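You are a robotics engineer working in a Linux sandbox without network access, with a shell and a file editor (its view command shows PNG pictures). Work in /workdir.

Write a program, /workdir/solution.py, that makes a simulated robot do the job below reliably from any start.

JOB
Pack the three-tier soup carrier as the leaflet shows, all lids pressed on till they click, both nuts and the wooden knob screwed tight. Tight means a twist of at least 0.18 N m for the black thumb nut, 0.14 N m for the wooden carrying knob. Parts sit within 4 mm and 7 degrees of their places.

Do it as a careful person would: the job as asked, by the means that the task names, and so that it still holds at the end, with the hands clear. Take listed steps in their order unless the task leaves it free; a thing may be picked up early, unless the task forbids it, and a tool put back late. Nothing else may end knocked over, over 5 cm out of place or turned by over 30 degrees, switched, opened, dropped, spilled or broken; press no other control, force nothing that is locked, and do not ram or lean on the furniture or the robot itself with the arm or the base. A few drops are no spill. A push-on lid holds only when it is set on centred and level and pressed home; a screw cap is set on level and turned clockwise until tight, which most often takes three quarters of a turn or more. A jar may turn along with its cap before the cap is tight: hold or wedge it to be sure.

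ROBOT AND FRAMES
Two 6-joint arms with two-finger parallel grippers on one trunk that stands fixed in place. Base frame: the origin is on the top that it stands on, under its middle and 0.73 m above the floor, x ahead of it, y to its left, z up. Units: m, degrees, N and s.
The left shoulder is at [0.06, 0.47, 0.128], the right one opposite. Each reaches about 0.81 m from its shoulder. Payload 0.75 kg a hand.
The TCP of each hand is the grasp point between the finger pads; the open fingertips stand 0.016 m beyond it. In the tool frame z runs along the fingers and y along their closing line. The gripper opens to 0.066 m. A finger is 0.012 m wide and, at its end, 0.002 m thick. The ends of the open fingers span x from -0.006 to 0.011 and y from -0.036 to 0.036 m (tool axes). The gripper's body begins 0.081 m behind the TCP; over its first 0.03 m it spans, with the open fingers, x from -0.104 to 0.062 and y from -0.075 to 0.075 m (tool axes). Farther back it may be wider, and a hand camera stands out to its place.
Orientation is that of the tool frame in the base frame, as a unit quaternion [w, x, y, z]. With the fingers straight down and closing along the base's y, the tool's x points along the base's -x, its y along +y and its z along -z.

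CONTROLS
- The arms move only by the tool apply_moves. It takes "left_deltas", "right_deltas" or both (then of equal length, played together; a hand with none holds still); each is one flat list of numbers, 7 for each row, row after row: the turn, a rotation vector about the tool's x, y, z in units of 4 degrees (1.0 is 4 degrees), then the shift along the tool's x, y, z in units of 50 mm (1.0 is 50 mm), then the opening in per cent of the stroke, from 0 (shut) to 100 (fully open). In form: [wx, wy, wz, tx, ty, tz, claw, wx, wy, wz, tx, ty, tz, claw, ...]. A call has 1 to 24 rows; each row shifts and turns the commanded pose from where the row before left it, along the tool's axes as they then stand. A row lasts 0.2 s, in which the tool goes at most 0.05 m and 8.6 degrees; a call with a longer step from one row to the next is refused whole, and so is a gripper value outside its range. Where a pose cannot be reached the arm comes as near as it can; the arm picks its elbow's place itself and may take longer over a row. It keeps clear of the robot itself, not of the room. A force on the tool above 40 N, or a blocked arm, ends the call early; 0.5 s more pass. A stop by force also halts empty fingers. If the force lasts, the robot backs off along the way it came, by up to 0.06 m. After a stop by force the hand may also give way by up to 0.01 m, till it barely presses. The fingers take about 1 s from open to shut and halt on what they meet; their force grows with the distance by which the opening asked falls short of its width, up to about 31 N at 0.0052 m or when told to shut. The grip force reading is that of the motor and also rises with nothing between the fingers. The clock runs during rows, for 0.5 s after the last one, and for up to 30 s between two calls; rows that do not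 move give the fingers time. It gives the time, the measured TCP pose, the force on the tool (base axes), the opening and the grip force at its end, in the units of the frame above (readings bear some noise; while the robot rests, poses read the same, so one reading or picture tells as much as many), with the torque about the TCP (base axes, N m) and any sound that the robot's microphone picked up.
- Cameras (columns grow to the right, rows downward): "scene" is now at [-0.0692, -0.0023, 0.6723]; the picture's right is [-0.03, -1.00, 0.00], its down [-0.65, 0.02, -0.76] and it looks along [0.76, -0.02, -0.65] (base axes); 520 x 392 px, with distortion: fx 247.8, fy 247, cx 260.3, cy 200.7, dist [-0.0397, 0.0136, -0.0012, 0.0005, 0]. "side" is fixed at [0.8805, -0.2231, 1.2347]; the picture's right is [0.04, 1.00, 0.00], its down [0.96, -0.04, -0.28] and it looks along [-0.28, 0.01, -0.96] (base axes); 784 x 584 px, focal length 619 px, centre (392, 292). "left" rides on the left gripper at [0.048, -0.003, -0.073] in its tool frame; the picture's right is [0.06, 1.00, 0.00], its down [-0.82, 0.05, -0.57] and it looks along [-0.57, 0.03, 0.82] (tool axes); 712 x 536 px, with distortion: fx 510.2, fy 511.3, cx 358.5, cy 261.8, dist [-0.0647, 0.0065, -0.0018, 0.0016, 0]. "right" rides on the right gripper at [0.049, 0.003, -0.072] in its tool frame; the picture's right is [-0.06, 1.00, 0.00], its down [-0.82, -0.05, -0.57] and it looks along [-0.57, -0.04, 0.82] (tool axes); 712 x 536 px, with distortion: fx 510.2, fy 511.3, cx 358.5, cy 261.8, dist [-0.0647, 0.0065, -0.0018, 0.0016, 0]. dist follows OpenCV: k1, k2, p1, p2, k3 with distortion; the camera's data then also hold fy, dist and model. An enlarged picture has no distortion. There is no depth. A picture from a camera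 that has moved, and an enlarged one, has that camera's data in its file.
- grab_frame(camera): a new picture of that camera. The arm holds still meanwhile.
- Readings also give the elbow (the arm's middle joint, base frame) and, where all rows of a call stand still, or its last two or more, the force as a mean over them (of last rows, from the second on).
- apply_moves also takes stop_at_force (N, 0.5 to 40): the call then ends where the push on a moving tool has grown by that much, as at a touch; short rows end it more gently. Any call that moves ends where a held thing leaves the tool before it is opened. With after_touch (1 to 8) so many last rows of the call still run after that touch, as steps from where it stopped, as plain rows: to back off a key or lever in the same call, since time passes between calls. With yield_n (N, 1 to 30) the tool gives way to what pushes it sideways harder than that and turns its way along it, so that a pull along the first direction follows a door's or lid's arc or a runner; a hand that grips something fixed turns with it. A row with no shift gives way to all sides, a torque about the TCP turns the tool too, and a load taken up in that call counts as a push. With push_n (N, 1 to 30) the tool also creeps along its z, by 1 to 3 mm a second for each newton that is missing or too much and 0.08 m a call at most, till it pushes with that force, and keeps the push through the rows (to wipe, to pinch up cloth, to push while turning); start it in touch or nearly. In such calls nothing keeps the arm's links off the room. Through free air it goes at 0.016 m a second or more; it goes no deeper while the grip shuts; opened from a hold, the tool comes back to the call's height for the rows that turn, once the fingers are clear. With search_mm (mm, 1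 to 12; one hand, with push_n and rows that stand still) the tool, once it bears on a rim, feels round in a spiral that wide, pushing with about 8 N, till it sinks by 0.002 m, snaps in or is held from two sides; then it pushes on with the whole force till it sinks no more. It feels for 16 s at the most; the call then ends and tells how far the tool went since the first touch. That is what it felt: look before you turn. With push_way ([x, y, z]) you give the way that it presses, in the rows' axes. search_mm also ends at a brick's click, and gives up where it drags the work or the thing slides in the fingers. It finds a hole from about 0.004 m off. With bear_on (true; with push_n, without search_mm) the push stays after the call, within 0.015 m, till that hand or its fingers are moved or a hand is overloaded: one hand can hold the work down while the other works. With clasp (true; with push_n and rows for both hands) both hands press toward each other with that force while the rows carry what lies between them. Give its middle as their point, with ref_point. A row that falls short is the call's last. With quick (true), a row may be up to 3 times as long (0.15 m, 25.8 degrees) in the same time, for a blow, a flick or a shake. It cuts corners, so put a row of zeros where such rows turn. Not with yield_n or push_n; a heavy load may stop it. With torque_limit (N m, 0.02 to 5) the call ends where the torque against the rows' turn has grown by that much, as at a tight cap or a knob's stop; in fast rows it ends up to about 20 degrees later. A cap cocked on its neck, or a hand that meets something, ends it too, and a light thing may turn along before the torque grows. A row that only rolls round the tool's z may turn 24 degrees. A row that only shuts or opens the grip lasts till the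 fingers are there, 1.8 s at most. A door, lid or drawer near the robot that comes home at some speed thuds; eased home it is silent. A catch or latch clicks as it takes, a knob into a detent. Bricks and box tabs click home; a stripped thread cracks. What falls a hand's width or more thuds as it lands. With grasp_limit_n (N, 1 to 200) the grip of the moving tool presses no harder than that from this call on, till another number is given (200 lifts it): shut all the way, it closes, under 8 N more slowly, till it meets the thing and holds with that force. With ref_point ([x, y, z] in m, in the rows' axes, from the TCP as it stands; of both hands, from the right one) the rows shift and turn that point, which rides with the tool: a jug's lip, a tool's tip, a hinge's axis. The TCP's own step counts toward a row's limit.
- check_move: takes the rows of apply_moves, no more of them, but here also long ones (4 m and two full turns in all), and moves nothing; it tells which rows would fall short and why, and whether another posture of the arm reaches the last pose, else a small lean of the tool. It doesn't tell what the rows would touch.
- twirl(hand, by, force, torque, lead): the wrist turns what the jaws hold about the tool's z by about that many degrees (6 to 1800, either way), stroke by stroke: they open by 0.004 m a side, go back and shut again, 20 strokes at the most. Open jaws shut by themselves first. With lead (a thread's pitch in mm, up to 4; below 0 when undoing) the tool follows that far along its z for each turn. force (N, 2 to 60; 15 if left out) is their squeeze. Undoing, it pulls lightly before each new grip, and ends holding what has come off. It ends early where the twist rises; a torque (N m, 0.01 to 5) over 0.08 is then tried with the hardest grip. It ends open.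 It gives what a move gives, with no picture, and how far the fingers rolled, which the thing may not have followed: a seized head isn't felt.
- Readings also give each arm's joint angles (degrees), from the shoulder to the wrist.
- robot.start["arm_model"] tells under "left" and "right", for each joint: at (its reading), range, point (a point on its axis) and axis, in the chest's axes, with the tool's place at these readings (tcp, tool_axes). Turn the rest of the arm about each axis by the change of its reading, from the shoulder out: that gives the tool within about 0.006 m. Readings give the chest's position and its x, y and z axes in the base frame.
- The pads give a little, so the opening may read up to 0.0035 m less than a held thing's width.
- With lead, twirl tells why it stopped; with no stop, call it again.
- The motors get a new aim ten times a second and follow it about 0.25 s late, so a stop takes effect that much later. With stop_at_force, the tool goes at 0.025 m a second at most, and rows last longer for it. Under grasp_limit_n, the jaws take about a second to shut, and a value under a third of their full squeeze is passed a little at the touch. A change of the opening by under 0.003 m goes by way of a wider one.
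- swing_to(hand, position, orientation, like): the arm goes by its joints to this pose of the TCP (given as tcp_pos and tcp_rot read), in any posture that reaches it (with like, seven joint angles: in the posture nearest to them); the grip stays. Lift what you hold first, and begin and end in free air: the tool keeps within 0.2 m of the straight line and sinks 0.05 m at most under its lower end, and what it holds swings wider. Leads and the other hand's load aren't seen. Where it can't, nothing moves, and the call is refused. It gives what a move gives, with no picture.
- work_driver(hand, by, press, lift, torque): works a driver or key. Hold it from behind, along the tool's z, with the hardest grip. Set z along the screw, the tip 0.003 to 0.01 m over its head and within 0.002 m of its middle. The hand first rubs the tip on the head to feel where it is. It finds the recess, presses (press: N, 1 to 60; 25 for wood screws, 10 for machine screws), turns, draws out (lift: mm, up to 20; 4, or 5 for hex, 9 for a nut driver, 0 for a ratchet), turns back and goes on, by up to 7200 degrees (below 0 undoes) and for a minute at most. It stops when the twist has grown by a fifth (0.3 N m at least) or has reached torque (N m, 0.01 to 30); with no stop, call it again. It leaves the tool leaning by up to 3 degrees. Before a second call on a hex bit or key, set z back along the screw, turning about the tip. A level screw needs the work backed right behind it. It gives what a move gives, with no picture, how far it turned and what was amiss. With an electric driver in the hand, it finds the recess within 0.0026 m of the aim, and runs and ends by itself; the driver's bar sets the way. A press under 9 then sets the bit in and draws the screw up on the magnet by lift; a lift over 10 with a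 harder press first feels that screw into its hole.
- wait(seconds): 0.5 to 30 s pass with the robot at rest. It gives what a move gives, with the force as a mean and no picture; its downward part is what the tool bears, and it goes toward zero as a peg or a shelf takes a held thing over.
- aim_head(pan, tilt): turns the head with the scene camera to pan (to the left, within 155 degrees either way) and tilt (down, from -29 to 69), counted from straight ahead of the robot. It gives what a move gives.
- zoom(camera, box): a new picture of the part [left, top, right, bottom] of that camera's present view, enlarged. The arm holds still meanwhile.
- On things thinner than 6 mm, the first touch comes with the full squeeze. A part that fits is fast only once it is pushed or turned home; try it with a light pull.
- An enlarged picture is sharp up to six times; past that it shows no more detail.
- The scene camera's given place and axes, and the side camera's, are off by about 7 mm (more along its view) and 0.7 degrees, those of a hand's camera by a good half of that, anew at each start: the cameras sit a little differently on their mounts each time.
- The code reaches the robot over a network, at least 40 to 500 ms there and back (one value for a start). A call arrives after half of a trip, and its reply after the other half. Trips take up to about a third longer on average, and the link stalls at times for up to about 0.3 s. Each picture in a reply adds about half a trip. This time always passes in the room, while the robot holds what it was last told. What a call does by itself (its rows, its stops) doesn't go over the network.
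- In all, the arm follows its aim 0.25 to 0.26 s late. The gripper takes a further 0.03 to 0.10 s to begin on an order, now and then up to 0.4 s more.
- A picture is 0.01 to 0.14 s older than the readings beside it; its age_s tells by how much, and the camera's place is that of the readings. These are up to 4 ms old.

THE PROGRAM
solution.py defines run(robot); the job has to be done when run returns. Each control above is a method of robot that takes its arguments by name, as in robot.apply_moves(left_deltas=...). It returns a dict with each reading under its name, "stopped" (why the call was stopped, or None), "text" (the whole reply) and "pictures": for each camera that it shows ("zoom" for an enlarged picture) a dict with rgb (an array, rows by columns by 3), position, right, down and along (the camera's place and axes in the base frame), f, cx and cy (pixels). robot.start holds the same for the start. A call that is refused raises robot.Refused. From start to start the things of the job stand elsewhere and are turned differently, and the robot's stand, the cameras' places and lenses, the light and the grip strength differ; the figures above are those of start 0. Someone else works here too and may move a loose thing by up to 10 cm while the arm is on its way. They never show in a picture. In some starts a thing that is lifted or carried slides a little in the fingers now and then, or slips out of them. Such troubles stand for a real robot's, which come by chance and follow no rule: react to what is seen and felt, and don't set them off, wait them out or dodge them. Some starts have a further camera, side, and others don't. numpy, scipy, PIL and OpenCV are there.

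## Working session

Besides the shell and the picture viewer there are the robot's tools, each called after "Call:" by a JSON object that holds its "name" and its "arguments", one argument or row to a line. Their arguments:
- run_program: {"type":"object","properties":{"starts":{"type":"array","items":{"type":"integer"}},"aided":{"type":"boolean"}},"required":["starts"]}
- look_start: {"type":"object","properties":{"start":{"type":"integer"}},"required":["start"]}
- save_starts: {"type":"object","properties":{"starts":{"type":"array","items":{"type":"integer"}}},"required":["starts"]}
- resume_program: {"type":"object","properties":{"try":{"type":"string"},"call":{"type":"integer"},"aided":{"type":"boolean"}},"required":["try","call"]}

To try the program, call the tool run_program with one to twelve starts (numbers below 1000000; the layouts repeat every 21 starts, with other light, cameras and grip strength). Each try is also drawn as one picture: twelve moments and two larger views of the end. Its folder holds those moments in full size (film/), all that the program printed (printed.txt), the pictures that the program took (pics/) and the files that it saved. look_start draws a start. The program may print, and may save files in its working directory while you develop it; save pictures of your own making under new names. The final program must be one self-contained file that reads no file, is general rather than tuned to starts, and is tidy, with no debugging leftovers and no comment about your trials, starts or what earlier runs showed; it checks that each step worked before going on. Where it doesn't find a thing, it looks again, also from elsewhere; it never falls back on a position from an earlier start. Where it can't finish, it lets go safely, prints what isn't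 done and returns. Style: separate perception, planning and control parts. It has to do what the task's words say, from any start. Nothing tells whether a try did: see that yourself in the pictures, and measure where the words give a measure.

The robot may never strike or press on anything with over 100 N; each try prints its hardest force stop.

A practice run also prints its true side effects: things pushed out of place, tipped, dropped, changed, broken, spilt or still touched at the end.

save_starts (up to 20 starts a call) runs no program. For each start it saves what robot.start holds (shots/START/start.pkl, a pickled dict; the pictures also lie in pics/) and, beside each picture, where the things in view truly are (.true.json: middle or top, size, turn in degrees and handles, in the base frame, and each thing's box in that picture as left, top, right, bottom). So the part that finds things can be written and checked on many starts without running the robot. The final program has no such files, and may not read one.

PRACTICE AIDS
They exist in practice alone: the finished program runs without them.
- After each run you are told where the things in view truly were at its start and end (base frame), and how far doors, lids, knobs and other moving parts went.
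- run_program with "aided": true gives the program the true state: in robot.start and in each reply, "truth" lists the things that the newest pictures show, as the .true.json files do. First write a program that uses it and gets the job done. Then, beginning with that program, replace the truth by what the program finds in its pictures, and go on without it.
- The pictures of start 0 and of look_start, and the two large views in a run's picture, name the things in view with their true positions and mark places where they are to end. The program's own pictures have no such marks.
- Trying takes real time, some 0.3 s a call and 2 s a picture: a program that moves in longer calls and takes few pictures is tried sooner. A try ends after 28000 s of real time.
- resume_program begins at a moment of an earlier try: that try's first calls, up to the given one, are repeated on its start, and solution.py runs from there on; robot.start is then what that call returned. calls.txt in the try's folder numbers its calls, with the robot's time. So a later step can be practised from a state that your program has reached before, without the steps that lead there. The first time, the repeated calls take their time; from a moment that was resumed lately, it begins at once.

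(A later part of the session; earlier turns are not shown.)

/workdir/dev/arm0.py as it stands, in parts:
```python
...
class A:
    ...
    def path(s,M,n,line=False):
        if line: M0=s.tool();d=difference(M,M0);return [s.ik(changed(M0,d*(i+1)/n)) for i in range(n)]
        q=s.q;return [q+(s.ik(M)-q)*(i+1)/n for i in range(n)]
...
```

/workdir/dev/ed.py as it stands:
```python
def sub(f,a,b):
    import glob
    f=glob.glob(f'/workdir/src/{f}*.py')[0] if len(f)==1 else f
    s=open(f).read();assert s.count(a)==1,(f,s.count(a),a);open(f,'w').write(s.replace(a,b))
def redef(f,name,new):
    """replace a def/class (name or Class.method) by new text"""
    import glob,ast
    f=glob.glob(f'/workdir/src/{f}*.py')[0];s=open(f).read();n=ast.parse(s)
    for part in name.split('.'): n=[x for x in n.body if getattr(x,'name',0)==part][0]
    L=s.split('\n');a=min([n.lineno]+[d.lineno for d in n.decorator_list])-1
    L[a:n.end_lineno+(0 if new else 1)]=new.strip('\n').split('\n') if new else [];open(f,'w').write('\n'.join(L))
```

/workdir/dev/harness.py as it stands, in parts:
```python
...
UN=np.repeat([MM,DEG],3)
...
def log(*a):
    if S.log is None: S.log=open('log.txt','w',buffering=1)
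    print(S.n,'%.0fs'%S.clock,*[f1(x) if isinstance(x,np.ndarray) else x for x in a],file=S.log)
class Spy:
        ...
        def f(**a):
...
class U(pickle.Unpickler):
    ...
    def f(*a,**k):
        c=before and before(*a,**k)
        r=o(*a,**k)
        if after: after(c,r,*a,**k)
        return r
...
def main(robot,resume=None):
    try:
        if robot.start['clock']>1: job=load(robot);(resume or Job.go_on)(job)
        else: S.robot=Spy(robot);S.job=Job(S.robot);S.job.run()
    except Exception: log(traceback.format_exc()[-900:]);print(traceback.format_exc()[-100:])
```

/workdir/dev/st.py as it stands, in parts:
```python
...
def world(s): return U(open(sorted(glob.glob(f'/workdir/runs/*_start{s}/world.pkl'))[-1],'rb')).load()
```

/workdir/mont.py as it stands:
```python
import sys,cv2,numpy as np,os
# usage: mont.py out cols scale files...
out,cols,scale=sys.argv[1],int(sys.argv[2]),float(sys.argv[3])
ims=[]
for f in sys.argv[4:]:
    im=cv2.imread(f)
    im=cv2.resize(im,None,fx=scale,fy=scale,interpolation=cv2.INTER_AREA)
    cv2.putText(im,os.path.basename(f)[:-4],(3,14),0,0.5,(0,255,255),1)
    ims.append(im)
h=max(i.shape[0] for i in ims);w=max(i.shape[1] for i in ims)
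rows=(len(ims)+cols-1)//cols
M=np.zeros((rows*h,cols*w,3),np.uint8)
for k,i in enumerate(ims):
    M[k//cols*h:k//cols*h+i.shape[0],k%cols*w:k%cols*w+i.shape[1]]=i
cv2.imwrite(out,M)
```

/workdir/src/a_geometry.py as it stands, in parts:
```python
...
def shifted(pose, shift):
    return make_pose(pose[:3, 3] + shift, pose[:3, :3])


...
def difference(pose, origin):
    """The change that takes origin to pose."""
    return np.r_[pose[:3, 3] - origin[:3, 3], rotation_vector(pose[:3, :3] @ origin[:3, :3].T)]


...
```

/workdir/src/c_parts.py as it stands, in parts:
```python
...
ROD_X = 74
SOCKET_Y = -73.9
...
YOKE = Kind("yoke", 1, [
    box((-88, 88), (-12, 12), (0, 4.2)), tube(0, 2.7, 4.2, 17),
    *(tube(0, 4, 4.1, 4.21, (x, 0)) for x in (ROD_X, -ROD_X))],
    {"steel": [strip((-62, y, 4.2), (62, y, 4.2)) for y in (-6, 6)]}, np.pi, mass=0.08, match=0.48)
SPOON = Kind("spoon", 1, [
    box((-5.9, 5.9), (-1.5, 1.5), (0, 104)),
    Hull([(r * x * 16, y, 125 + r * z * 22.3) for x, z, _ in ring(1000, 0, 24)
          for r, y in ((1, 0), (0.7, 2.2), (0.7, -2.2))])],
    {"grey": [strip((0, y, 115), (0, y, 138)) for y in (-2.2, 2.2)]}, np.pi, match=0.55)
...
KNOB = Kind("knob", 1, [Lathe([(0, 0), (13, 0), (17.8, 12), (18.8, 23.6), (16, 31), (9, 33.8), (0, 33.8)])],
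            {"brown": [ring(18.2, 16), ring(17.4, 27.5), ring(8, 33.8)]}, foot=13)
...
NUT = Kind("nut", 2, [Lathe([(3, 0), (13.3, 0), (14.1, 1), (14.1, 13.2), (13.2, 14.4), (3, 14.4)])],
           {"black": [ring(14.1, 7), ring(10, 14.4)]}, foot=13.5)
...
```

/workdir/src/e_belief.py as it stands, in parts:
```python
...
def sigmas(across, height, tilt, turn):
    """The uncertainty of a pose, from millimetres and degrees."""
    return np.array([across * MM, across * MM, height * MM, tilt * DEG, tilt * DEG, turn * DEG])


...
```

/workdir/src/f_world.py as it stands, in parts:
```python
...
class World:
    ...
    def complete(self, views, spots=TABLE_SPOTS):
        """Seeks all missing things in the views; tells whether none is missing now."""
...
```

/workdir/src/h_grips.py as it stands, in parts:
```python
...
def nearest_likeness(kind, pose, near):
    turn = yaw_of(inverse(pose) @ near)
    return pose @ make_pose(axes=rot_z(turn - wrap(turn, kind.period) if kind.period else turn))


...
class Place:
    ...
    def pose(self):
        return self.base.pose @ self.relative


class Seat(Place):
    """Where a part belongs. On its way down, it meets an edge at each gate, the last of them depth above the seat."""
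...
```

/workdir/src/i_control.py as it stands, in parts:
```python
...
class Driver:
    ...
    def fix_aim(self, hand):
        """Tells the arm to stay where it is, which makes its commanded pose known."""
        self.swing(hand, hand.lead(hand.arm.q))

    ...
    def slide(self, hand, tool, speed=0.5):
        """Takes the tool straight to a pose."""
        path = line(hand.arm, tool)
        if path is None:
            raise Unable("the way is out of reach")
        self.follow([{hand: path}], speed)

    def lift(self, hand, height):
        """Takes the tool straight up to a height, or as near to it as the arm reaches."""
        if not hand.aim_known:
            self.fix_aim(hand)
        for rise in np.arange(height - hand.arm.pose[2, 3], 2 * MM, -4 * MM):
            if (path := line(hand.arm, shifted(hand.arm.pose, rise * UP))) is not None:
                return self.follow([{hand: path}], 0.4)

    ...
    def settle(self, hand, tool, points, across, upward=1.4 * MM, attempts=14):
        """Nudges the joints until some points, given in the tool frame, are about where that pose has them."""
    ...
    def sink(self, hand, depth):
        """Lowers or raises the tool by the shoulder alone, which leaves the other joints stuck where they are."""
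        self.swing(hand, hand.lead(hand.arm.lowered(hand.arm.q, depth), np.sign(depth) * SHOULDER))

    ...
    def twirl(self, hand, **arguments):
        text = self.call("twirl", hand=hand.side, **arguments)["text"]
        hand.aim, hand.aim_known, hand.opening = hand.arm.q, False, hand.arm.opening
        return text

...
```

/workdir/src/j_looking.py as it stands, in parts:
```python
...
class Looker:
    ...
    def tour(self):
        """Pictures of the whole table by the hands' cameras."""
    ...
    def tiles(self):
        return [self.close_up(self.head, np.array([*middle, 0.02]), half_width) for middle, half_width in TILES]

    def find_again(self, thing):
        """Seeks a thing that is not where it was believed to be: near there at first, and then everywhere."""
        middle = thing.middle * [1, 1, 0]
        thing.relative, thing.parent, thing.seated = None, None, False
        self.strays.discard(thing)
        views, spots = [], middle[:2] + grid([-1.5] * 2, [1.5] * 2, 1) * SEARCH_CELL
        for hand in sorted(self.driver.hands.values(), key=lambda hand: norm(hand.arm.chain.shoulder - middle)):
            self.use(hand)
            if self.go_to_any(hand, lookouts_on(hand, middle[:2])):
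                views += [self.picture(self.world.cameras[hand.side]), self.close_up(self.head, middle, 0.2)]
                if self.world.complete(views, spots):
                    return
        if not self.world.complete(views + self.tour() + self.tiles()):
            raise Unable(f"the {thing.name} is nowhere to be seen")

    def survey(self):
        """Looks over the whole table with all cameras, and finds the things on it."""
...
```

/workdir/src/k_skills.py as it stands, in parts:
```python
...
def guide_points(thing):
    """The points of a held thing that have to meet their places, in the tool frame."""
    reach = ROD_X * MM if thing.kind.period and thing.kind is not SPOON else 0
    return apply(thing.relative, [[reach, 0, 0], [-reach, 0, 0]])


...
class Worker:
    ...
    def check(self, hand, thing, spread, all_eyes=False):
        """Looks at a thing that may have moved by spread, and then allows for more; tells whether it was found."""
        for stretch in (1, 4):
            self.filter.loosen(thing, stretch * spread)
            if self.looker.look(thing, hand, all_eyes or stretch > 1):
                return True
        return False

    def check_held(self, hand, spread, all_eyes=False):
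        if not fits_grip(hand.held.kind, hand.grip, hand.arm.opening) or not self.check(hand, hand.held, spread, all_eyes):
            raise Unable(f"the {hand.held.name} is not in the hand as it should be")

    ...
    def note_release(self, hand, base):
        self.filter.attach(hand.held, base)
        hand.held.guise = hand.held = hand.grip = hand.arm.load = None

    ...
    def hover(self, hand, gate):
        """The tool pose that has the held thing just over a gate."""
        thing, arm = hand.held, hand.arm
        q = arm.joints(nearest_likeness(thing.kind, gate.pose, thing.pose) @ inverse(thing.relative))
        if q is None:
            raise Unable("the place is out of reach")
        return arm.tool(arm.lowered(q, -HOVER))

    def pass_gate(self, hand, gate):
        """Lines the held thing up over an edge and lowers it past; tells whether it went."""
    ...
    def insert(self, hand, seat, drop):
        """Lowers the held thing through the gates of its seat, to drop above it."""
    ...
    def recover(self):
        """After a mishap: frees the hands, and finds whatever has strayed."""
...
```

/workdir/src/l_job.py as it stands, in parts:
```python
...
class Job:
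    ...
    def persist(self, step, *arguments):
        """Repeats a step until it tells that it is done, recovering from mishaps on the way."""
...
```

```bash
cd /workdir; ./lg | grep -v "see .* ok" | cut -c1-260
```

```text
141 289s resumed /workdir/runs/021_start3/ck/141_289.0_carried.pkl
141 289s MOVE pot lid right pitch 20 at [-0.9 0.0 20.7] cost 0.3/2.9 [635.4 -278.6 9.1] tilt 0 -> [536.0 -184.9 26.1] SEAT
146 296s     settle 1 [2.5 0.9 2.8] -> [-0.6 0.5 -1.0]
149 299s     fingers [47.1]
160 309s     settle 1 [0.7 0.1 2.7] -> [0.2 0.1 0.1]
161 310s     sink 6.6 [-0.2 -0.4 -5.3] F [-1.1 -1.6 2.7]
162 311s     sink 1.3 [-0.6 0.5 -1.6] F [-4.8 -1.3 1.3]
163 311s   gate True [-0.4 0.3 -4.1 -0.3 0.3 -0.0]
164 313s     force [-0.7 0.6 2.1] z 49.4
166 314s   PUSH 5 False [-2.9 -2.2 3.5 -0.9 0.9 -0.0]
167 316s     force [-2.4 -1.1 3.5] z 46.4
169 317s   PUSH 10 False [-4.9 -3.3 1.8 -1.5 1.3 -0.0]
170 319s TEXT apply_moves ['heard: snap']
170 319s     force [0.4 -0.1 8.4] z 45.9
172 320s   PUSH 15 False [-5.8 -4.3 -0.2 -1.2 1.0 -0.0]
173 322s     force [-3.2 -1.0 11.8] z 45.5
175 324s   PUSH 20 False [-3.4 -5.5 3.6 -0.6 0.5 -0.0]
176 326s     force [-1.0 -0.5 15.0] z 45.2
178 327s   PUSH 26 False [-5.1 -7.9 -0.5 -0.8 0.5 -0.0]
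184 332s SEAT pot lid False [-5.1 -7.7 -0.1 -0.1 0.5 -0.0]
184 332s MOVE pot lid right pitch 10 at [0.6 0.0 19.9] cost 0.3/2.8 [530.9 -192.5 26.1] tilt 0 -> [536.0 -184.9 26.1] SEAT
191 341s     settle 1 [-0.6 -0.2 -1.6] -> [-0.1 0.0 -1.2]
192 343s     fingers [47.1]
209 359s     settle 7 [-0.3 0.3 2.8] -> [-0.0 0.3 0.6]
210 360s     sink 7.2 [0.2 -0.2 -6.2] F [-1.4 -0.8 3.1]
211 361s     sink 1.0 [-0.3 0.1 -2.0] F [-6.5 -4.3 -0.2]
212 361s   gate True [-0.3 0.1 -4.2 -0.4 0.3 -0.0]
213 363s     force [1.2 0.0 2.4] z 50.4
215 364s   PUSH 5 False [-2.6 -1.1 4.5 -0.7 0.7 -0.0]
216 366s     force [4.3 3.3 6.3] z 46.2
218 367s   PUSH 10 False [-3.8 -2.3 0.2 -1.0 1.1 -0.0]
219 369s     force [0.4 0.1 7.9] z 45.9
221 370s   PUSH 15 False [-4.2 -2.6 -0.1 -1.1 0.9 -0.0]
222 372s     force [-3.8 -1.2 10.2] z 45.7
224 373s   PUSH 20 False [-5.4 -3.2 0.0 -1.0 0.7 -0.0]
225 376s     force [-1.9 -1.8 15.1] z 45.2
227 377s   PUSH 26 False [-6.6 -3.9 0.1 -0.8 0.6 -0.0]
233 384s UNABLE the pot is not where it was ['fill', 'let_go', 'inspect', 'check_standing']
233 384s UNABLE the place is out of reach ['recover', 'find_again', 'go_to_any', 'travel']
279 479s UNABLE the pot is nowhere to be seen ['tryit', 'persist', 'recover', 'find_again']
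279 479s MOVE steel lid left pitch 10 at [0.6 0.0 26.9] cost 0.1/2.5 [606.5 370.3 8.9] tilt 0 -> [343.8 275.7 50.0] SEAT
284 512s     settle 1 [-1.7 0.7 1.4] -> [-0.9 0.7 -0.2]
286 515s     settle 1 [1.3 -0.1 -1.2] -> [-0.0 -0.2 -0.1]
287 516s     fingers [26.8]
304 534s     settle 4 [-1.3 0.8 2.3] -> [-0.1 -0.1 -0.6]
305 535s     sink 5.9 [0.2 1.0 -5.6] F [-2.5 2.1 1.3]
308 535s   gate True [-1.0 -0.2 -3.3 -0.0 0.1 -0.0]
309 537s     force [2.4 -0.4 8.5] z 78.6
311 538s   PUSH 5 False [-2.1 -0.5 1.5 0.1 -0.5 0.0]
312 540s     force [5.9 -1.8 8.8] z 78.4
314 541s   PUSH 10 False [-2.4 -0.7 1.8 0.1 -0.6 0.0]
315 544s     force [-0.5 1.3 7.9] z 78.5
317 544s   PUSH 15 False [-2.5 -0.3 1.5 -0.0 -0.6 -0.0]
318 547s     force [1.5 -0.4 8.6] z 78.2
320 548s   PUSH 20 False [-2.8 -0.3 1.6 0.0 -0.6 0.0]
321 550s     force [8.3 -5.2 15.7] z 78.0
323 551s   PUSH 26 False [-2.9 -0.1 1.6 -0.1 -0.6 -0.0]
324 552s TEXT apply_moves ['heard: snap']
329 557s SEAT steel lid True [-1.8 -0.0 1.2 0.0 -0.0 0.0]
329 557s MOVE yoke left pitch 30 at [24.3 -0.0 16.0] cost 0.2/2.6 [463.9 109.1 17.7] tilt 1 -> [400.6 -89.1 169.8] SEAT
335 570s     settle 1 [1.1 -1.5 1.1] -> [0.7 0.1 0.3]
337 573s     fingers [23.4]
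359 593s     settle 9 [0.6 -0.5 5.9] -> [0.5 -0.1 0.2]
360 594s     sink 7.5 [0.3 -0.7 -9.0] F [-5.3 10.1 -3.2]
363 594s   gate True [0.0 -1.2 -5.1 0.3 0.3 0.1]
365 596s     settle 2 [-0.0 -1.1 11.9] -> [0.5 0.3 0.7]
371 602s SEAT yoke True [0.4 -0.6 1.3 -0.3 0.1 -0.1]
371 602s MOVE nut right pitch 81 at [-7.6 0.0 14.5] cost 1.1/9.2 [694.3 -182.9 8.6] tilt 40 -> [500.7 -403.0 9.0] rest
377 617s     see right nut BAD q0.43 v1.00 s3.3 [-3.1 -1.1 1.1 -0.3 0.8 -0.1] +0
378 617s     see scene nut BAD q0.33 v0.32 s0.3 [-1.9 0.3 1.6 0.0 -0.0 -0.0] +3
379 617s     see left nut BAD q0.44 v0.87 s2.3 [-4.7 8.2 4.7 0.0 -0.6 0.1] +2
380 617s     see right nut BAD q0.37 v1.00 s2.5 [-3.8 -1.3 1.4 0.1 -0.0 -0.1] +0
381 617s     see scene nut BAD q0.45 v0.33 s2.2 [-4.5 0.4 1.2 0.1 -0.4 -0.0] +3
382 617s     see left nut BAD q0.47 v0.84 s1.6 [-3.4 6.1 3.9 0.1 -0.4 -0.0] +2
382 617s UNABLE the nut is not where it was ['f', 'take', 'reach_for', 'check_standing']
383 619s UNABLE the place is out of reach ['recover', 'find_again', 'go_to_any', 'travel']
383 619s UNABLE the place is out of reach ['recover', 'find_again', 'go_to_any', 'travel']
383 619s UNABLE the place is out of reach ['recover', 'find_again', 'go_to_any', 'travel']
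383 619s UNABLE the place is out of reach ['recover', 'find_again', 'go_to_any', 'travel']
383 619s UNABLE the place is out of reach ['recover', 'find_again', 'go_to_any', 'travel']
383 619s UNABLE the place is out of reach ['recover', 'find_again', 'go_to_any', 'travel']
430 712s UNABLE the nut is nowhere to be seen ['exp', 'persist', 'recover', 'find_again']
430 712s MOVE nut right pitch 74 at [-7.1 0.0 16.1] cost 0.9/8.8 [693.2 -183.0 8.6] tilt 33 -> [500.7 -403.0 9.0] rest
435 749s     settle 1 [-1.0 -1.9 -0.7] -> [-0.2 -0.0 1.1]
438 752s     settle 1 [-0.6 -0.0 -4.3] -> [0.7 -0.1 0.5]
439 754s     fingers [25.8]
451 772s UNABLE it does not come right ['run', 'main', 'exp', 'persist']
451 772s Traceback (most recent call last):
  File "/workdir/dev/harness.py", line 86, in main
    if robot.start['clock']>1: job=load(robot);(resume or Job.go_on)(job)
                                               ~~~~~~~~~~~~~~~~~~~~~^^^^^
  File "solution.py", line 31, in exp
    j.persist(j.fill,seat)
    ~~~~~~~~~^^^^^^^^^^^^^
  File "/workdir/runs/026_start3/src/l_job.py", line 31, in persist
    raise trouble or Unable("it does not come right")
g_paths.Unable: it does not come right
```

```bash
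cd /workdir
cat > /tmp/e.py <<'EOF'
import sys;sys.path.insert(0,'/workdir/dev')
from ed import *
sub('j','''                if self.world.complete(views, spots):
                    return
        if not self.world.complete(views + self.tour() + self.tiles()):
''','''                self.world.complete(views, spots)
                if thing.found:
                    return
        self.world.complete(views + self.tour() + self.tiles())
        if not thing.found:
''')
EOF
python3 /tmp/e.py && cat > solution.py <<'EOF'
import sys;sys.path.insert(0,'/workdir/dev')
from harness import *
def exp(j):
    w=j.worker;W=j.world;F=j.frame
    def tryit(f,*a):
        try: return f(*a)
        except Unable: w.recover()
        except ZeroDivisionError: pass
    yoke=Seat(YOKE,F,(0,0,170),17,1.3)
    j.persist(j.fill,yoke);yoke.part.seated=True
    tryit(j.persist,j.fill,Seat(SPOON, F, (0, SOCKET_Y, 8), 34, 1.3, drops=(4, 12, 20)))
    def ins(hand,seat,drop):
        t=hand.held;rel=lambda:difference(t.pose,nearest_likeness(t.kind,seat.pose,t.pose))/UN
        w.check_held(hand, sigmas(1, 1, 1.5, 1.5), True);g=seat.gates[0]
        w.driver.slide(hand, shifted(w.hover(hand, g), HOVER * UP))
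        ok=any(w.pass_gate(hand,g) for _ in range(3))
        if not ok: w.driver.settle(hand,w.hover(hand,g),guide_points(t),.4*MM);w.driver.sink(hand,4*MM)
        for i in range(5):
            z=hand.arm.pose[2,3];w.driver.sink(hand,3*MM);log('REL',rel())
            if z-hand.arm.pose[2,3]<.7*MM: break
        w.driver.fix_aim(hand);w.check_held(hand,sigmas(.7,1,1.5,1),True);log('REL',rel())
        for i in range(8):
            log('q',hand.arm.q/DEG);txt=w.driver.twirl(hand,by=360,lead=1.5,torque=.25,force=15)
            if hand.held: w.note_release(hand,seat.base)
            w.check(hand,t,sigmas(.7,2,1.5,1),True);log('REL',rel(),'tool',(hand.arm.pose[:3,3]-seat.pose[:3,3])/MM,'open',hand.arm.opening,np.array(w.driver.reading[hand.side+'_ft_torque'])*100)
            if 'twist' in txt and rel()[2]<2: break
        t.seated=True
        w.driver.lift(hand,hand.arm.pose[2,3]+.04);1/0
    w.insert=ins
    tryit(j.persist,j.fill,Seat(KNOB, yoke.part, (0, 0, 4.2), 13, 1.2))
    tryit(j.persist,j.fill,Seat(NUT,F,(ROD_X,0,174.2),13,1.2))
def run(robot):
    main(robot,exp)
EOF
```

```text
(no output)
```

Call:
{"name": "resume_program", "arguments": {
  "try": "021_start3",
  "call": 141
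}}

```text
start 3: the program ran to its end; ended at 776 s after 283 calls; force stops 0; side effects: none; picture: runs/027_start3/film.png
truly, at the start (base frame, m): carrier frame middle [0.51, -0.05, 0.093], turned 90.0 degrees; blue tin middle [0.385, -0.475, 0.034], turned 102.0 degrees; green tin middle [0.634, -0.449, 0.034], turned -107.0 degrees; red soup tin middle [0.347, 0.279, 0.032], turned 175.0 degrees; mini roll middle [0.34, -0.316, 0.015], turned 170.0 degrees; mini roll middle [0.381, -0.181, 0.024], turned 131.0 degrees; mini roll middle [0.431, -0.33, 0.024], turned -81.0 degrees; mini roll middle [0.474, -0.205, 0.024], turned 90.0 degrees; chutney pot middle [0.54, -0.18, 0.024], turned 34.0 degrees; oil phial middle [0.387, -0.118, 0.019], turned -29.0 degrees; chutney pot middle [0.674, -0.018, 0.015], turned -67.0 degrees; oil phial middle [0.509, 0.281, 0.028], turned 9.0 degrees; carrier yoke middle [0.466, 0.113, 0.026], turned -179.0 degrees; carrier spoon middle [0.541, 0.19, 0.083], turned 91.0 degrees; chutney lid middle [0.64, -0.273, 0.017], turned 90.0 degrees; chutney lid middle [0.633, -0.192, 0.017], turned 78.0 degrees
truly, at the end (base frame, m): carrier frame middle [0.399, -0.084, 0.093], turned 121.0 degrees; blue tin middle [0.385, -0.475, 0.034], turned 102.0 degrees; green tin middle [0.634, -0.449, 0.034], turned -107.0 degrees; red soup tin middle [0.347, 0.279, 0.032], turned 175.0 degrees; mini roll middle [0.34, -0.316, 0.015], turned 170.0 degrees; mini roll middle [0.388, -0.233, 0.024], turned 116.0 degrees; mini roll middle [0.431, -0.33, 0.024], turned -81.0 degrees; mini roll middle [0.474, -0.205, 0.024], turned 90.0 degrees; chutney pot middle [0.54, -0.18, 0.024], turned 34.0 degrees;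 oil phial middle [0.536, -0.292, 0.028], turned -59.0 degrees; chutney pot middle [0.674, -0.018, 0.015], turned -67.0 degrees; oil phial middle [0.509, 0.281, 0.028], turned 9.0 degrees; carrier yoke middle [0.399, -0.085, 0.179], turned 121.0 degrees; carrier spoon middle [0.457, -0.046, 0.082], turned 121.0 degrees; chutney lid middle [0.64, -0.273, 0.017], turned 90.0 degrees; chutney lid middle [0.633, -0.192, 0.017], turned 78.0 degrees
```

```bash
cd /workdir; W=420 ./lg | grep -v "see .* ok\|settle\|go_to_any"
```

```text
141 289s resumed /workdir/runs/021_start3/ck/141_289.0_carried.pkl
141 289s MOVE yoke left pitch 38 at [-25.3 0.0 15.9] cost 0.3/2.6 [463.9 109.2 17.6] tilt 1 -> [400.3 -89.7 170.0] SEAT
149 306s     fingers [23.4]
170 326s     sink 5.9 [0.9 -1.4 -1.3] F [-3.1 5.1 3.2]
171 326s     sink 5.0 [0.2 -0.2 0.1] F [-7.4 11.6 -0.1]
175 328s     sink -1.4 [1.1 -0.1 0.9] F [6.4 -11.2 0.5]
175 328s   gate False [2.0 -3.2 2.4 -0.2 -0.3 0.1]
182 332s     sink 7.5 [0.8 -0.4 -4.9] F [-2.5 4.0 2.6]
183 332s     sink 2.0 [-0.1 -0.3 -0.6] F [-3.9 7.0 1.3]
186 332s   gate True [0.0 -1.4 -1.9 0.0 -0.1 -0.1]
194 340s     see right yoke BAD q0.56 v0.97 s5.0 [-1.2 -0.6 1.7 0.9 -1.0 -0.1] +1
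194 340s SEAT yoke True [1.6 -1.5 0.2 -1.1 1.0 0.3]
194 340s MOVE spoon left pitch 38 at [-3.3 0.0 147.9] cost 0.2/2.7 [542.1 185.3 9.0] tilt 1 -> [464.0 -51.7 12.0] SEAT
200 353s     fingers [4.6]
202 355s     see left spoon BAD q0.37 v0.22 s2.3 [1.3 -0.2 -0.5 -0.2 -0.1 -6.4] +0
204 355s     see right spoon BAD q0.26 v0.71 s2.1 [2.6 -0.7 -0.3 -0.1 -0.7 0.0] +2
206 359s     see left spoon BAD q0.22 v0.27 s1.5 [1.2 0.8 -0.6 0.8 -1.0 2.1] +2
210 362s     see left spoon BAD q0.34 v0.28 s2.1 [1.3 1.3 0.6 0.4 -0.8 0.7] +2
218 368s     sink 6.7 [0.6 -0.4 -10.2] F [-12.7 12.7 -6.4]
219 368s     see left spoon BAD q0.44 v0.24 s2.6 [1.4 1.8 0.7 -1.4 -2.0 0.6] +2
221 368s   gate True [-0.2 0.1 -5.8 0.6 -0.1 0.8]
228 375s SEAT spoon True [1.2 -0.8 0.3 0.4 -1.6 -0.4]
228 375s MOVE knob left pitch 45 at [-4.2 0.0 30.5] cost 0.5/10.4 [678.7 183.1 8.8] tilt 0 -> [544.7 -29.9 0.0] rest
230 380s     see left knob BAD q0.03 v1.00 s0.3 [0.1 0.2 0.0 -0.0 -0.0 0.0] +0
231 380s     see scene knob BAD q0.07 v0.89 s1.1 [9.1 2.4 -8.2 0.0 -0.1 0.0] +2
232 380s     see right knob BAD q0.02 v1.00 s0.7 [-1.4 -1.8 0.7 0.0 -0.0 0.0] +1
233 380s     see left knob BAD q0.07 v1.00 s2.4 [-6.3 -1.1 -0.6 -0.1 -0.3 -0.0] +0
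234 380s     see scene knob BAD q0.17 v0.82 s2.6 [-14.0 -2.3 6.5 0.0 -1.4 0.0] +2
235 380s     see right knob BAD q0.09 v1.00 s2.8 [-5.8 2.1 -1.3 -0.0 -1.2 -0.0] +1
235 380s UNABLE the knob is not where it was ['f', 'take', 'inspect', 'check_standing']
238 386s MOVE knob left pitch 45 at [-4.2 0.0 30.5] cost 0.4/10.3 [655.1 264.3 8.9] tilt 0 -> [544.7 -29.9 0.0] rest
246 401s     fingers [36.5]
258 418s MOVE knob right pitch 50 at [-4.8 0.0 30.0] cost 0.9/6.8 [545.0 -31.4 -0.2] tilt 0 -> [500.7 -403.0 9.0] rest
267 437s     fingers [35.9]
280 461s MOVE knob right pitch 5 at [-0.7 0.0 29.2] cost 0.1/3.2 [500.2 -403.8 9.2] tilt 0 -> [401.7 -90.7 175.2] SEAT
288 474s     fingers [35.9]
302 489s     sink 7.4 [0.6 1.2 -6.9] F [-4.8 -3.5 -0.9]
303 489s   gate True [-0.3 -0.3 -3.2 -0.6 0.5 0.0]
304 490s     sink 3.0 [0.6 0.6 -2.6] F [3.0 2.7 4.5]
304 490s REL [0.7 0.5 7.2 -0.7 0.5 0.0]
305 491s     sink 3.0 [0.2 0.0 -0.4] F [3.4 3.3 9.1]
305 491s REL [0.9 0.5 6.8 -0.7 0.5 0.0]
308 491s REL [0.4 -0.0 6.7 -0.4 0.4 0.0]
308 491s q [44.9 32.1 45.7 7.8 99.6 -1.1]
309 544s TEXT twirl ['stopped: the force on the tool changed by as much as was asked; the commanded pose is now the measured one', 'fingers rolled: 203.0', 'strokes: 4']
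310 544s     see right knob BAD q0.17 v1.00 s1.4 [-0.9 0.3 0.5 0.5 -1.1 0.1] +1 yoke q0.49 v0.47 s3
311 544s     see scene knob BAD q0.13 v0.53 s1.2 [0.1 0.2 -1.9 -0.6 -1.3 -0.2] +2 yoke q0.60 v0.98 s6
312 544s     see right knob BAD q0.13 v1.00 s1.1 [1.4 2.3 -4.5 0.9 0.3 -0.0] +1 yoke q0.49 v0.47 s4
313 544s REL [-1.5 1.5 6.8 1.4 -1.4 -0.0] tool [2.6 0.4 68.1] open 0.0659 [-16.0 15.0 4.0]
313 544s q [44.5 37.5 29.8 8.3 110.8 174.9]
314 548s TEXT twirl ['fingers rolled: 0.0', 'strokes: 0', 'stopped: the jaws are shut, and hold nothing']
316 548s REL [-0.8 1.7 6.2 1.3 -1.8 -0.0] tool [2.4 0.3 66.2] open 0.0 [-6.0 9.0 5.0]
316 548s q [44.5 37.0 31.1 8.3 110.0 174.9]
317 551s TEXT twirl ['fingers rolled: 0.0', 'strokes: 0', 'stopped: the jaws are shut, and hold nothing']
319 551s REL [-0.8 1.6 6.2 1.3 -1.8 -0.0] tool [2.4 0.2 66.7] open 0.0 [-6.0 10.0 7.0]
319 551s q [44.5 36.9 31.2 8.3 110.0 174.9]
320 554s TEXT twirl ['fingers rolled: 0.0', 'strokes: 0', 'stopped: the jaws are shut, and hold nothing']
322 554s REL [-0.7 1.6 6.2 1.3 -1.9 -0.0] tool [2.3 0.1 67.1] open 0.0 [-6.0 11.0 6.0]
322 554s q [44.5 36.8 31.2 8.3 109.9 174.9]
323 556s TEXT twirl ['fingers rolled: 0.0', 'strokes: 0', 'stopped: the jaws are shut, and hold nothing']
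325 556s REL [-0.7 1.6 6.2 1.3 -1.9 -0.0] tool [2.2 -0.0 67.4] open 0.0 [-4.0 6.0 10.0]
325 556s q [44.5 36.7 31.4 8.3 109.8 174.9]
326 558s TEXT twirl ['fingers rolled: 0.0', 'strokes: 0', 'stopped: the jaws are shut, and hold nothing']
328 558s REL [-0.7 1.6 6.2 1.3 -1.9 -0.0] tool [2.2 0.0 67.8] open 0.0 [-2.0 4.0 9.0]
328 558s q [44.5 36.7 31.4 8.3 109.8 174.9]
329 561s TEXT twirl ['fingers rolled: 0.0', 'strokes: 0', 'stopped: the jaws are shut, and hold nothing']
331 561s REL [-0.7 1.6 6.2 1.3 -1.9 -0.0] tool [2.2 0.1 68.3] open 0.0 [-2.0 9.0 4.0]
331 561s q [44.5 36.7 31.2 8.3 110.0 174.9]
332 564s TEXT twirl ['fingers rolled: 0.0', 'strokes: 0', 'stopped: the jaws are shut, and hold nothing']
334 564s REL [-0.7 1.6 6.2 1.3 -1.9 -0.0] tool [2.1 0.1 68.6] open 0.0 [-1.0 8.0 3.0]
335 565s MOVE nut right pitch 81 at [-7.6 0.0 14.5] cost 0.9/9.3 [693.4 -182.6 10.0] tilt 40 -> [500.7 -403.0 9.0] rest
339 579s     see right nut BAD q0.36 v1.00 s2.3 [-0.9 -0.8 2.0 1.0 -1.1 -0.4] +0
340 579s     see scene nut BAD q0.44 v0.67 s1.3 [-2.7 0.3 1.3 -0.7 -0.2 0.3] +4
344 583s     see right nut BAD q0.22 v1.00 s2.7 [-0.0 -0.6 -1.4 -0.4 -0.7 -0.0] +0
345 583s     see scene nut BAD q0.35 v0.43 s0.8 [-1.7 0.3 1.0 0.1 -0.1 -0.0] +4
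349 587s     fingers [26.0]
361 606s MOVE nut right pitch 5 at [-0.7 0.0 19.2] cost 0.1/4.5 [500.3 -400.6 10.5] tilt 1 -> [362.8 -26.1 174.0] SEAT
369 618s     fingers [27.0]
375 628s     see scene nut BAD q0.00 v0.00 s0.0 [0.0 0.0 0.0 0.0 0.0 0.0] +2 yoke q0.70 v0.81 s6
376 628s     see left nut BAD q0.00 v0.00 s0.0 [0.0 0.0 0.0 0.0 0.0 0.0] +2 yoke q0.48 v0.82 s3
379 630s     see scene nut BAD q0.00 v0.00 s0.0 [0.0 0.0 0.0 0.0 0.0 0.0] +2 yoke q0.66 v0.78 s5
380 630s     see left nut BAD q0.49 v0.79 s2.5 [-0.9 13.6 4.3 -0.6 -0.3 0.0] +2 yoke q0.46 v0.82 s3
381 632s     sink 7.9 [1.1 0.8 -8.6] F [-5.6 -6.6 -1.0]
382 632s   gate True [-0.1 0.4 -5.5 -1.1 0.4 0.0]
383 633s     sink 3.0 [0.5 0.4 0.2] F [3.6 4.6 12.1]
383 633s REL [0.5 0.9 7.7 -1.0 0.4 0.0]
387 634s     see left nut BAD q0.46 v0.79 s3.2 [-1.4 17.5 5.7 0.6 0.6 -0.1] +2 yoke q0.47 v0.77 s3
387 634s REL [-0.1 0.2 7.8 -1.3 0.3 0.0]
387 634s q [52.5 37.6 38.0 8.3 99.9 -8.0]
388 665s TEXT twirl ['fingers rolled: 174.0', 'strokes: 5', 'stopped: the arm has no room for the strokes']
389 665s     see right nut BAD q0.23 v0.82 s1.9 [-1.1 -0.7 1.7 -0.3 0.6 0.1] +1
390 665s     see scene nut BAD q0.45 v0.32 s0.6 [1.2 -0.1 -1.6 -0.2 -0.9 -0.1] +2 frame q0.79 v0.63 s6
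391 665s     see left nut BAD q0.17 v0.69 s1.1 [-0.0 -2.1 1.3 -0.6 0.8 0.1] +1 yoke q0.39 v0.61 s4 spoon q0.46 v0.71 s5
393 665s     see scene nut BAD q0.00 v0.00 s0.0 [0.0 0.0 0.0 0.0 0.0 0.0] +2 frame q0.81 v0.59 s5
394 665s     see left nut BAD q0.49 v0.62 s2.0 [-0.0 5.3 2.7 -1.1 -0.5 2.1] +1 yoke q0.42 v0.68 s4 spoon q0.47 v0.70 s5
394 665s REL [0.3 1.4 7.5 2.6 -0.2 0.0] tool [0.6 0.1 17.6] open 0.0272 [-4.0 -26.0 -6.0]
394 665s q [52.3 36.6 42.0 8.6 96.7 175.0]
395 693s TEXT twirl ['fingers rolled: 3.0', 'strokes: 3', 'stopped: the arm has no room for the strokes']
396 693s     see right nut BAD q0.45 v0.94 s4.1 [-3.0 -1.0 1.0 0.5 -1.5 -0.1] +1 frame q0.65 v0.33 s9
397 693s     see left nut BAD q0.22 v0.79 s1.7 [0.3 7.2 2.5 1.4 -1.4 -0.3] +0 frame q0.62 v0.88 s11 yoke q0.42 v0.72 s2 spoon q0.17 v0.70 s3
399 693s REL [-2.9 0.5 8.9 1.6 -0.8 0.0] tool [-2.9 -0.8 20.1] open 0.0272 [-20.0 5.0 13.0]
399 693s q [52.6 36.3 41.9 8.5 97.5 165.5]
400 758s TEXT twirl ['stopped: the force on the tool changed by as much as was asked; the commanded pose is now the measured one', 'fingers rolled: 67.0', 'strokes: 3']
403 758s REL [-4.7 2.8 8.2 1.2 -1.4 -0.0] tool [-2.5 -5.6 45.3] open 0.0659 [14.0 -17.0 -8.0]
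403 758s q [51.9 39.0 32.1 9.4 105.5 174.9]
404 763s TEXT twirl ['fingers rolled: 0.0', 'strokes: 0', 'stopped: the jaws are shut, and hold nothing']
405 763s     see right nut BAD q0.48 v0.61 s1.0 [-0.2 -0.3 -2.2 0.1 -0.3 0.0] +0
407 763s REL [-4.8 2.6 8.5 0.6 0.3 0.0] tool [-2.0 -6.9 44.2] open 0.0 [18.0 -3.0 0.0]
407 763s q [51.9 38.0 34.1 9.1 104.2 174.9]
408 766s TEXT twirl ['fingers rolled: 0.0', 'strokes: 0', 'stopped: the jaws are shut, and hold nothing']
409 766s     see right nut BAD q0.48 v0.61 s1.2 [-0.3 -0.0 -2.2 0.6 -0.9 -0.0] +0
411 766s REL [-4.9 2.5 8.5 0.6 0.5 0.0] tool [-2.2 -6.8 45.0] open 0.0 [15.0 -3.0 -3.0]
411 766s q [51.9 38.0 34.0 9.1 104.3 174.9]
412 768s TEXT twirl ['fingers rolled: 0.0', 'strokes: 0', 'stopped: the jaws are shut, and hold nothing']
413 768s     see right nut BAD q0.46 v0.61 s1.2 [-0.3 -0.0 -1.8 0.5 -1.4 0.0] +0
415 768s REL [-4.9 2.5 8.5 0.5 0.6 0.0] tool [-2.4 -6.9 45.8] open 0.0 [12.0 -7.0 1.0]
415 768s q [51.9 37.8 34.1 9.1 104.2 174.9]
416 771s TEXT twirl ['fingers rolled: 0.0', 'strokes: 0', 'stopped: the jaws are shut, and hold nothing']
417 771s     see right nut BAD q0.44 v0.62 s1.2 [-0.2 0.3 -1.3 0.7 -1.4 -0.1] +0
419 771s REL [-4.9 2.5 8.5 0.4 0.6 0.0] tool [-2.4 -6.7 46.6] open 0.0 [19.0 -11.0 -5.0]
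419 771s q [51.9 37.9 33.8 9.1 104.4 174.9]
420 774s TEXT twirl ['fingers rolled: 0.0', 'strokes: 0', 'stopped: the jaws are shut, and hold nothing']
421 774s     see right nut BAD q0.45 v0.63 s1.2 [-0.4 0.2 -2.0 0.5 -1.1 -0.0] +0
423 774s REL [-4.9 2.5 8.5 0.5 0.7 0.0] tool [-2.6 -6.7 47.2] open 0.0 [18.0 -4.0 0.0]
```

```bash
cd /workdir; ls runs/027_start3/ov | tr '\n' ' ' | cut -c1-900; python3 mont.py /tmp/m.png 3 0.7 runs/027_start3/ov/{307,308,310,311,385,389}.jpg
```

```text
144.jpg 151.jpg 152.jpg 153.jpg 156.jpg 157.jpg 158.jpg 160.jpg 161.jpg 162.jpg 172.jpg 173.jpg 174.jpg 176.jpg 177.jpg 178.jpg 184.jpg 185.jpg 186.jpg 192.jpg 193.jpg 194.jpg 196.jpg 202.jpg 203.jpg 204.jpg 206.jpg 207.jpg 208.jpg 210.jpg 211.jpg 212.jpg 219.jpg 220.jpg 221.jpg 226.jpg 227.jpg 228.jpg 230.jpg 231.jpg 232.jpg 233.jpg 234.jpg 235.jpg 240.jpg 243.jpg 248.jpg 251.jpg 256.jpg 257.jpg 258.jpg 261.jpg 265.jpg 269.jpg 273.jpg 278.jpg 279.jpg 280.jpg 282.jpg 285.jpg 290.jpg 292.jpg 293.jpg 295.jpg 296.jpg 303.jpg 307.jpg 308.jpg 310.jpg 311.jpg 312.jpg 313.jpg 315.jpg 316.jpg 318.jpg 319.jpg 321.jpg 322.jpg 324.jpg 325.jpg 327.jpg 328.jpg 330.jpg 331.jpg 333.jpg 334.jpg 339.jpg 340.jpg 341.jpg 344.jpg 345.jpg 346.jpg 351.jpg 354.jpg 359.jpg 360.jpg 361.jpg 363.jpg 367.jpg 371.jpg 374.jpg 375.jpg 376.jpg 378.jpg 379.jpg 380.jpg 382.jpg 385.jpg 386.jpg 387.jpg 389.jpg 390.jpg 391.
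```

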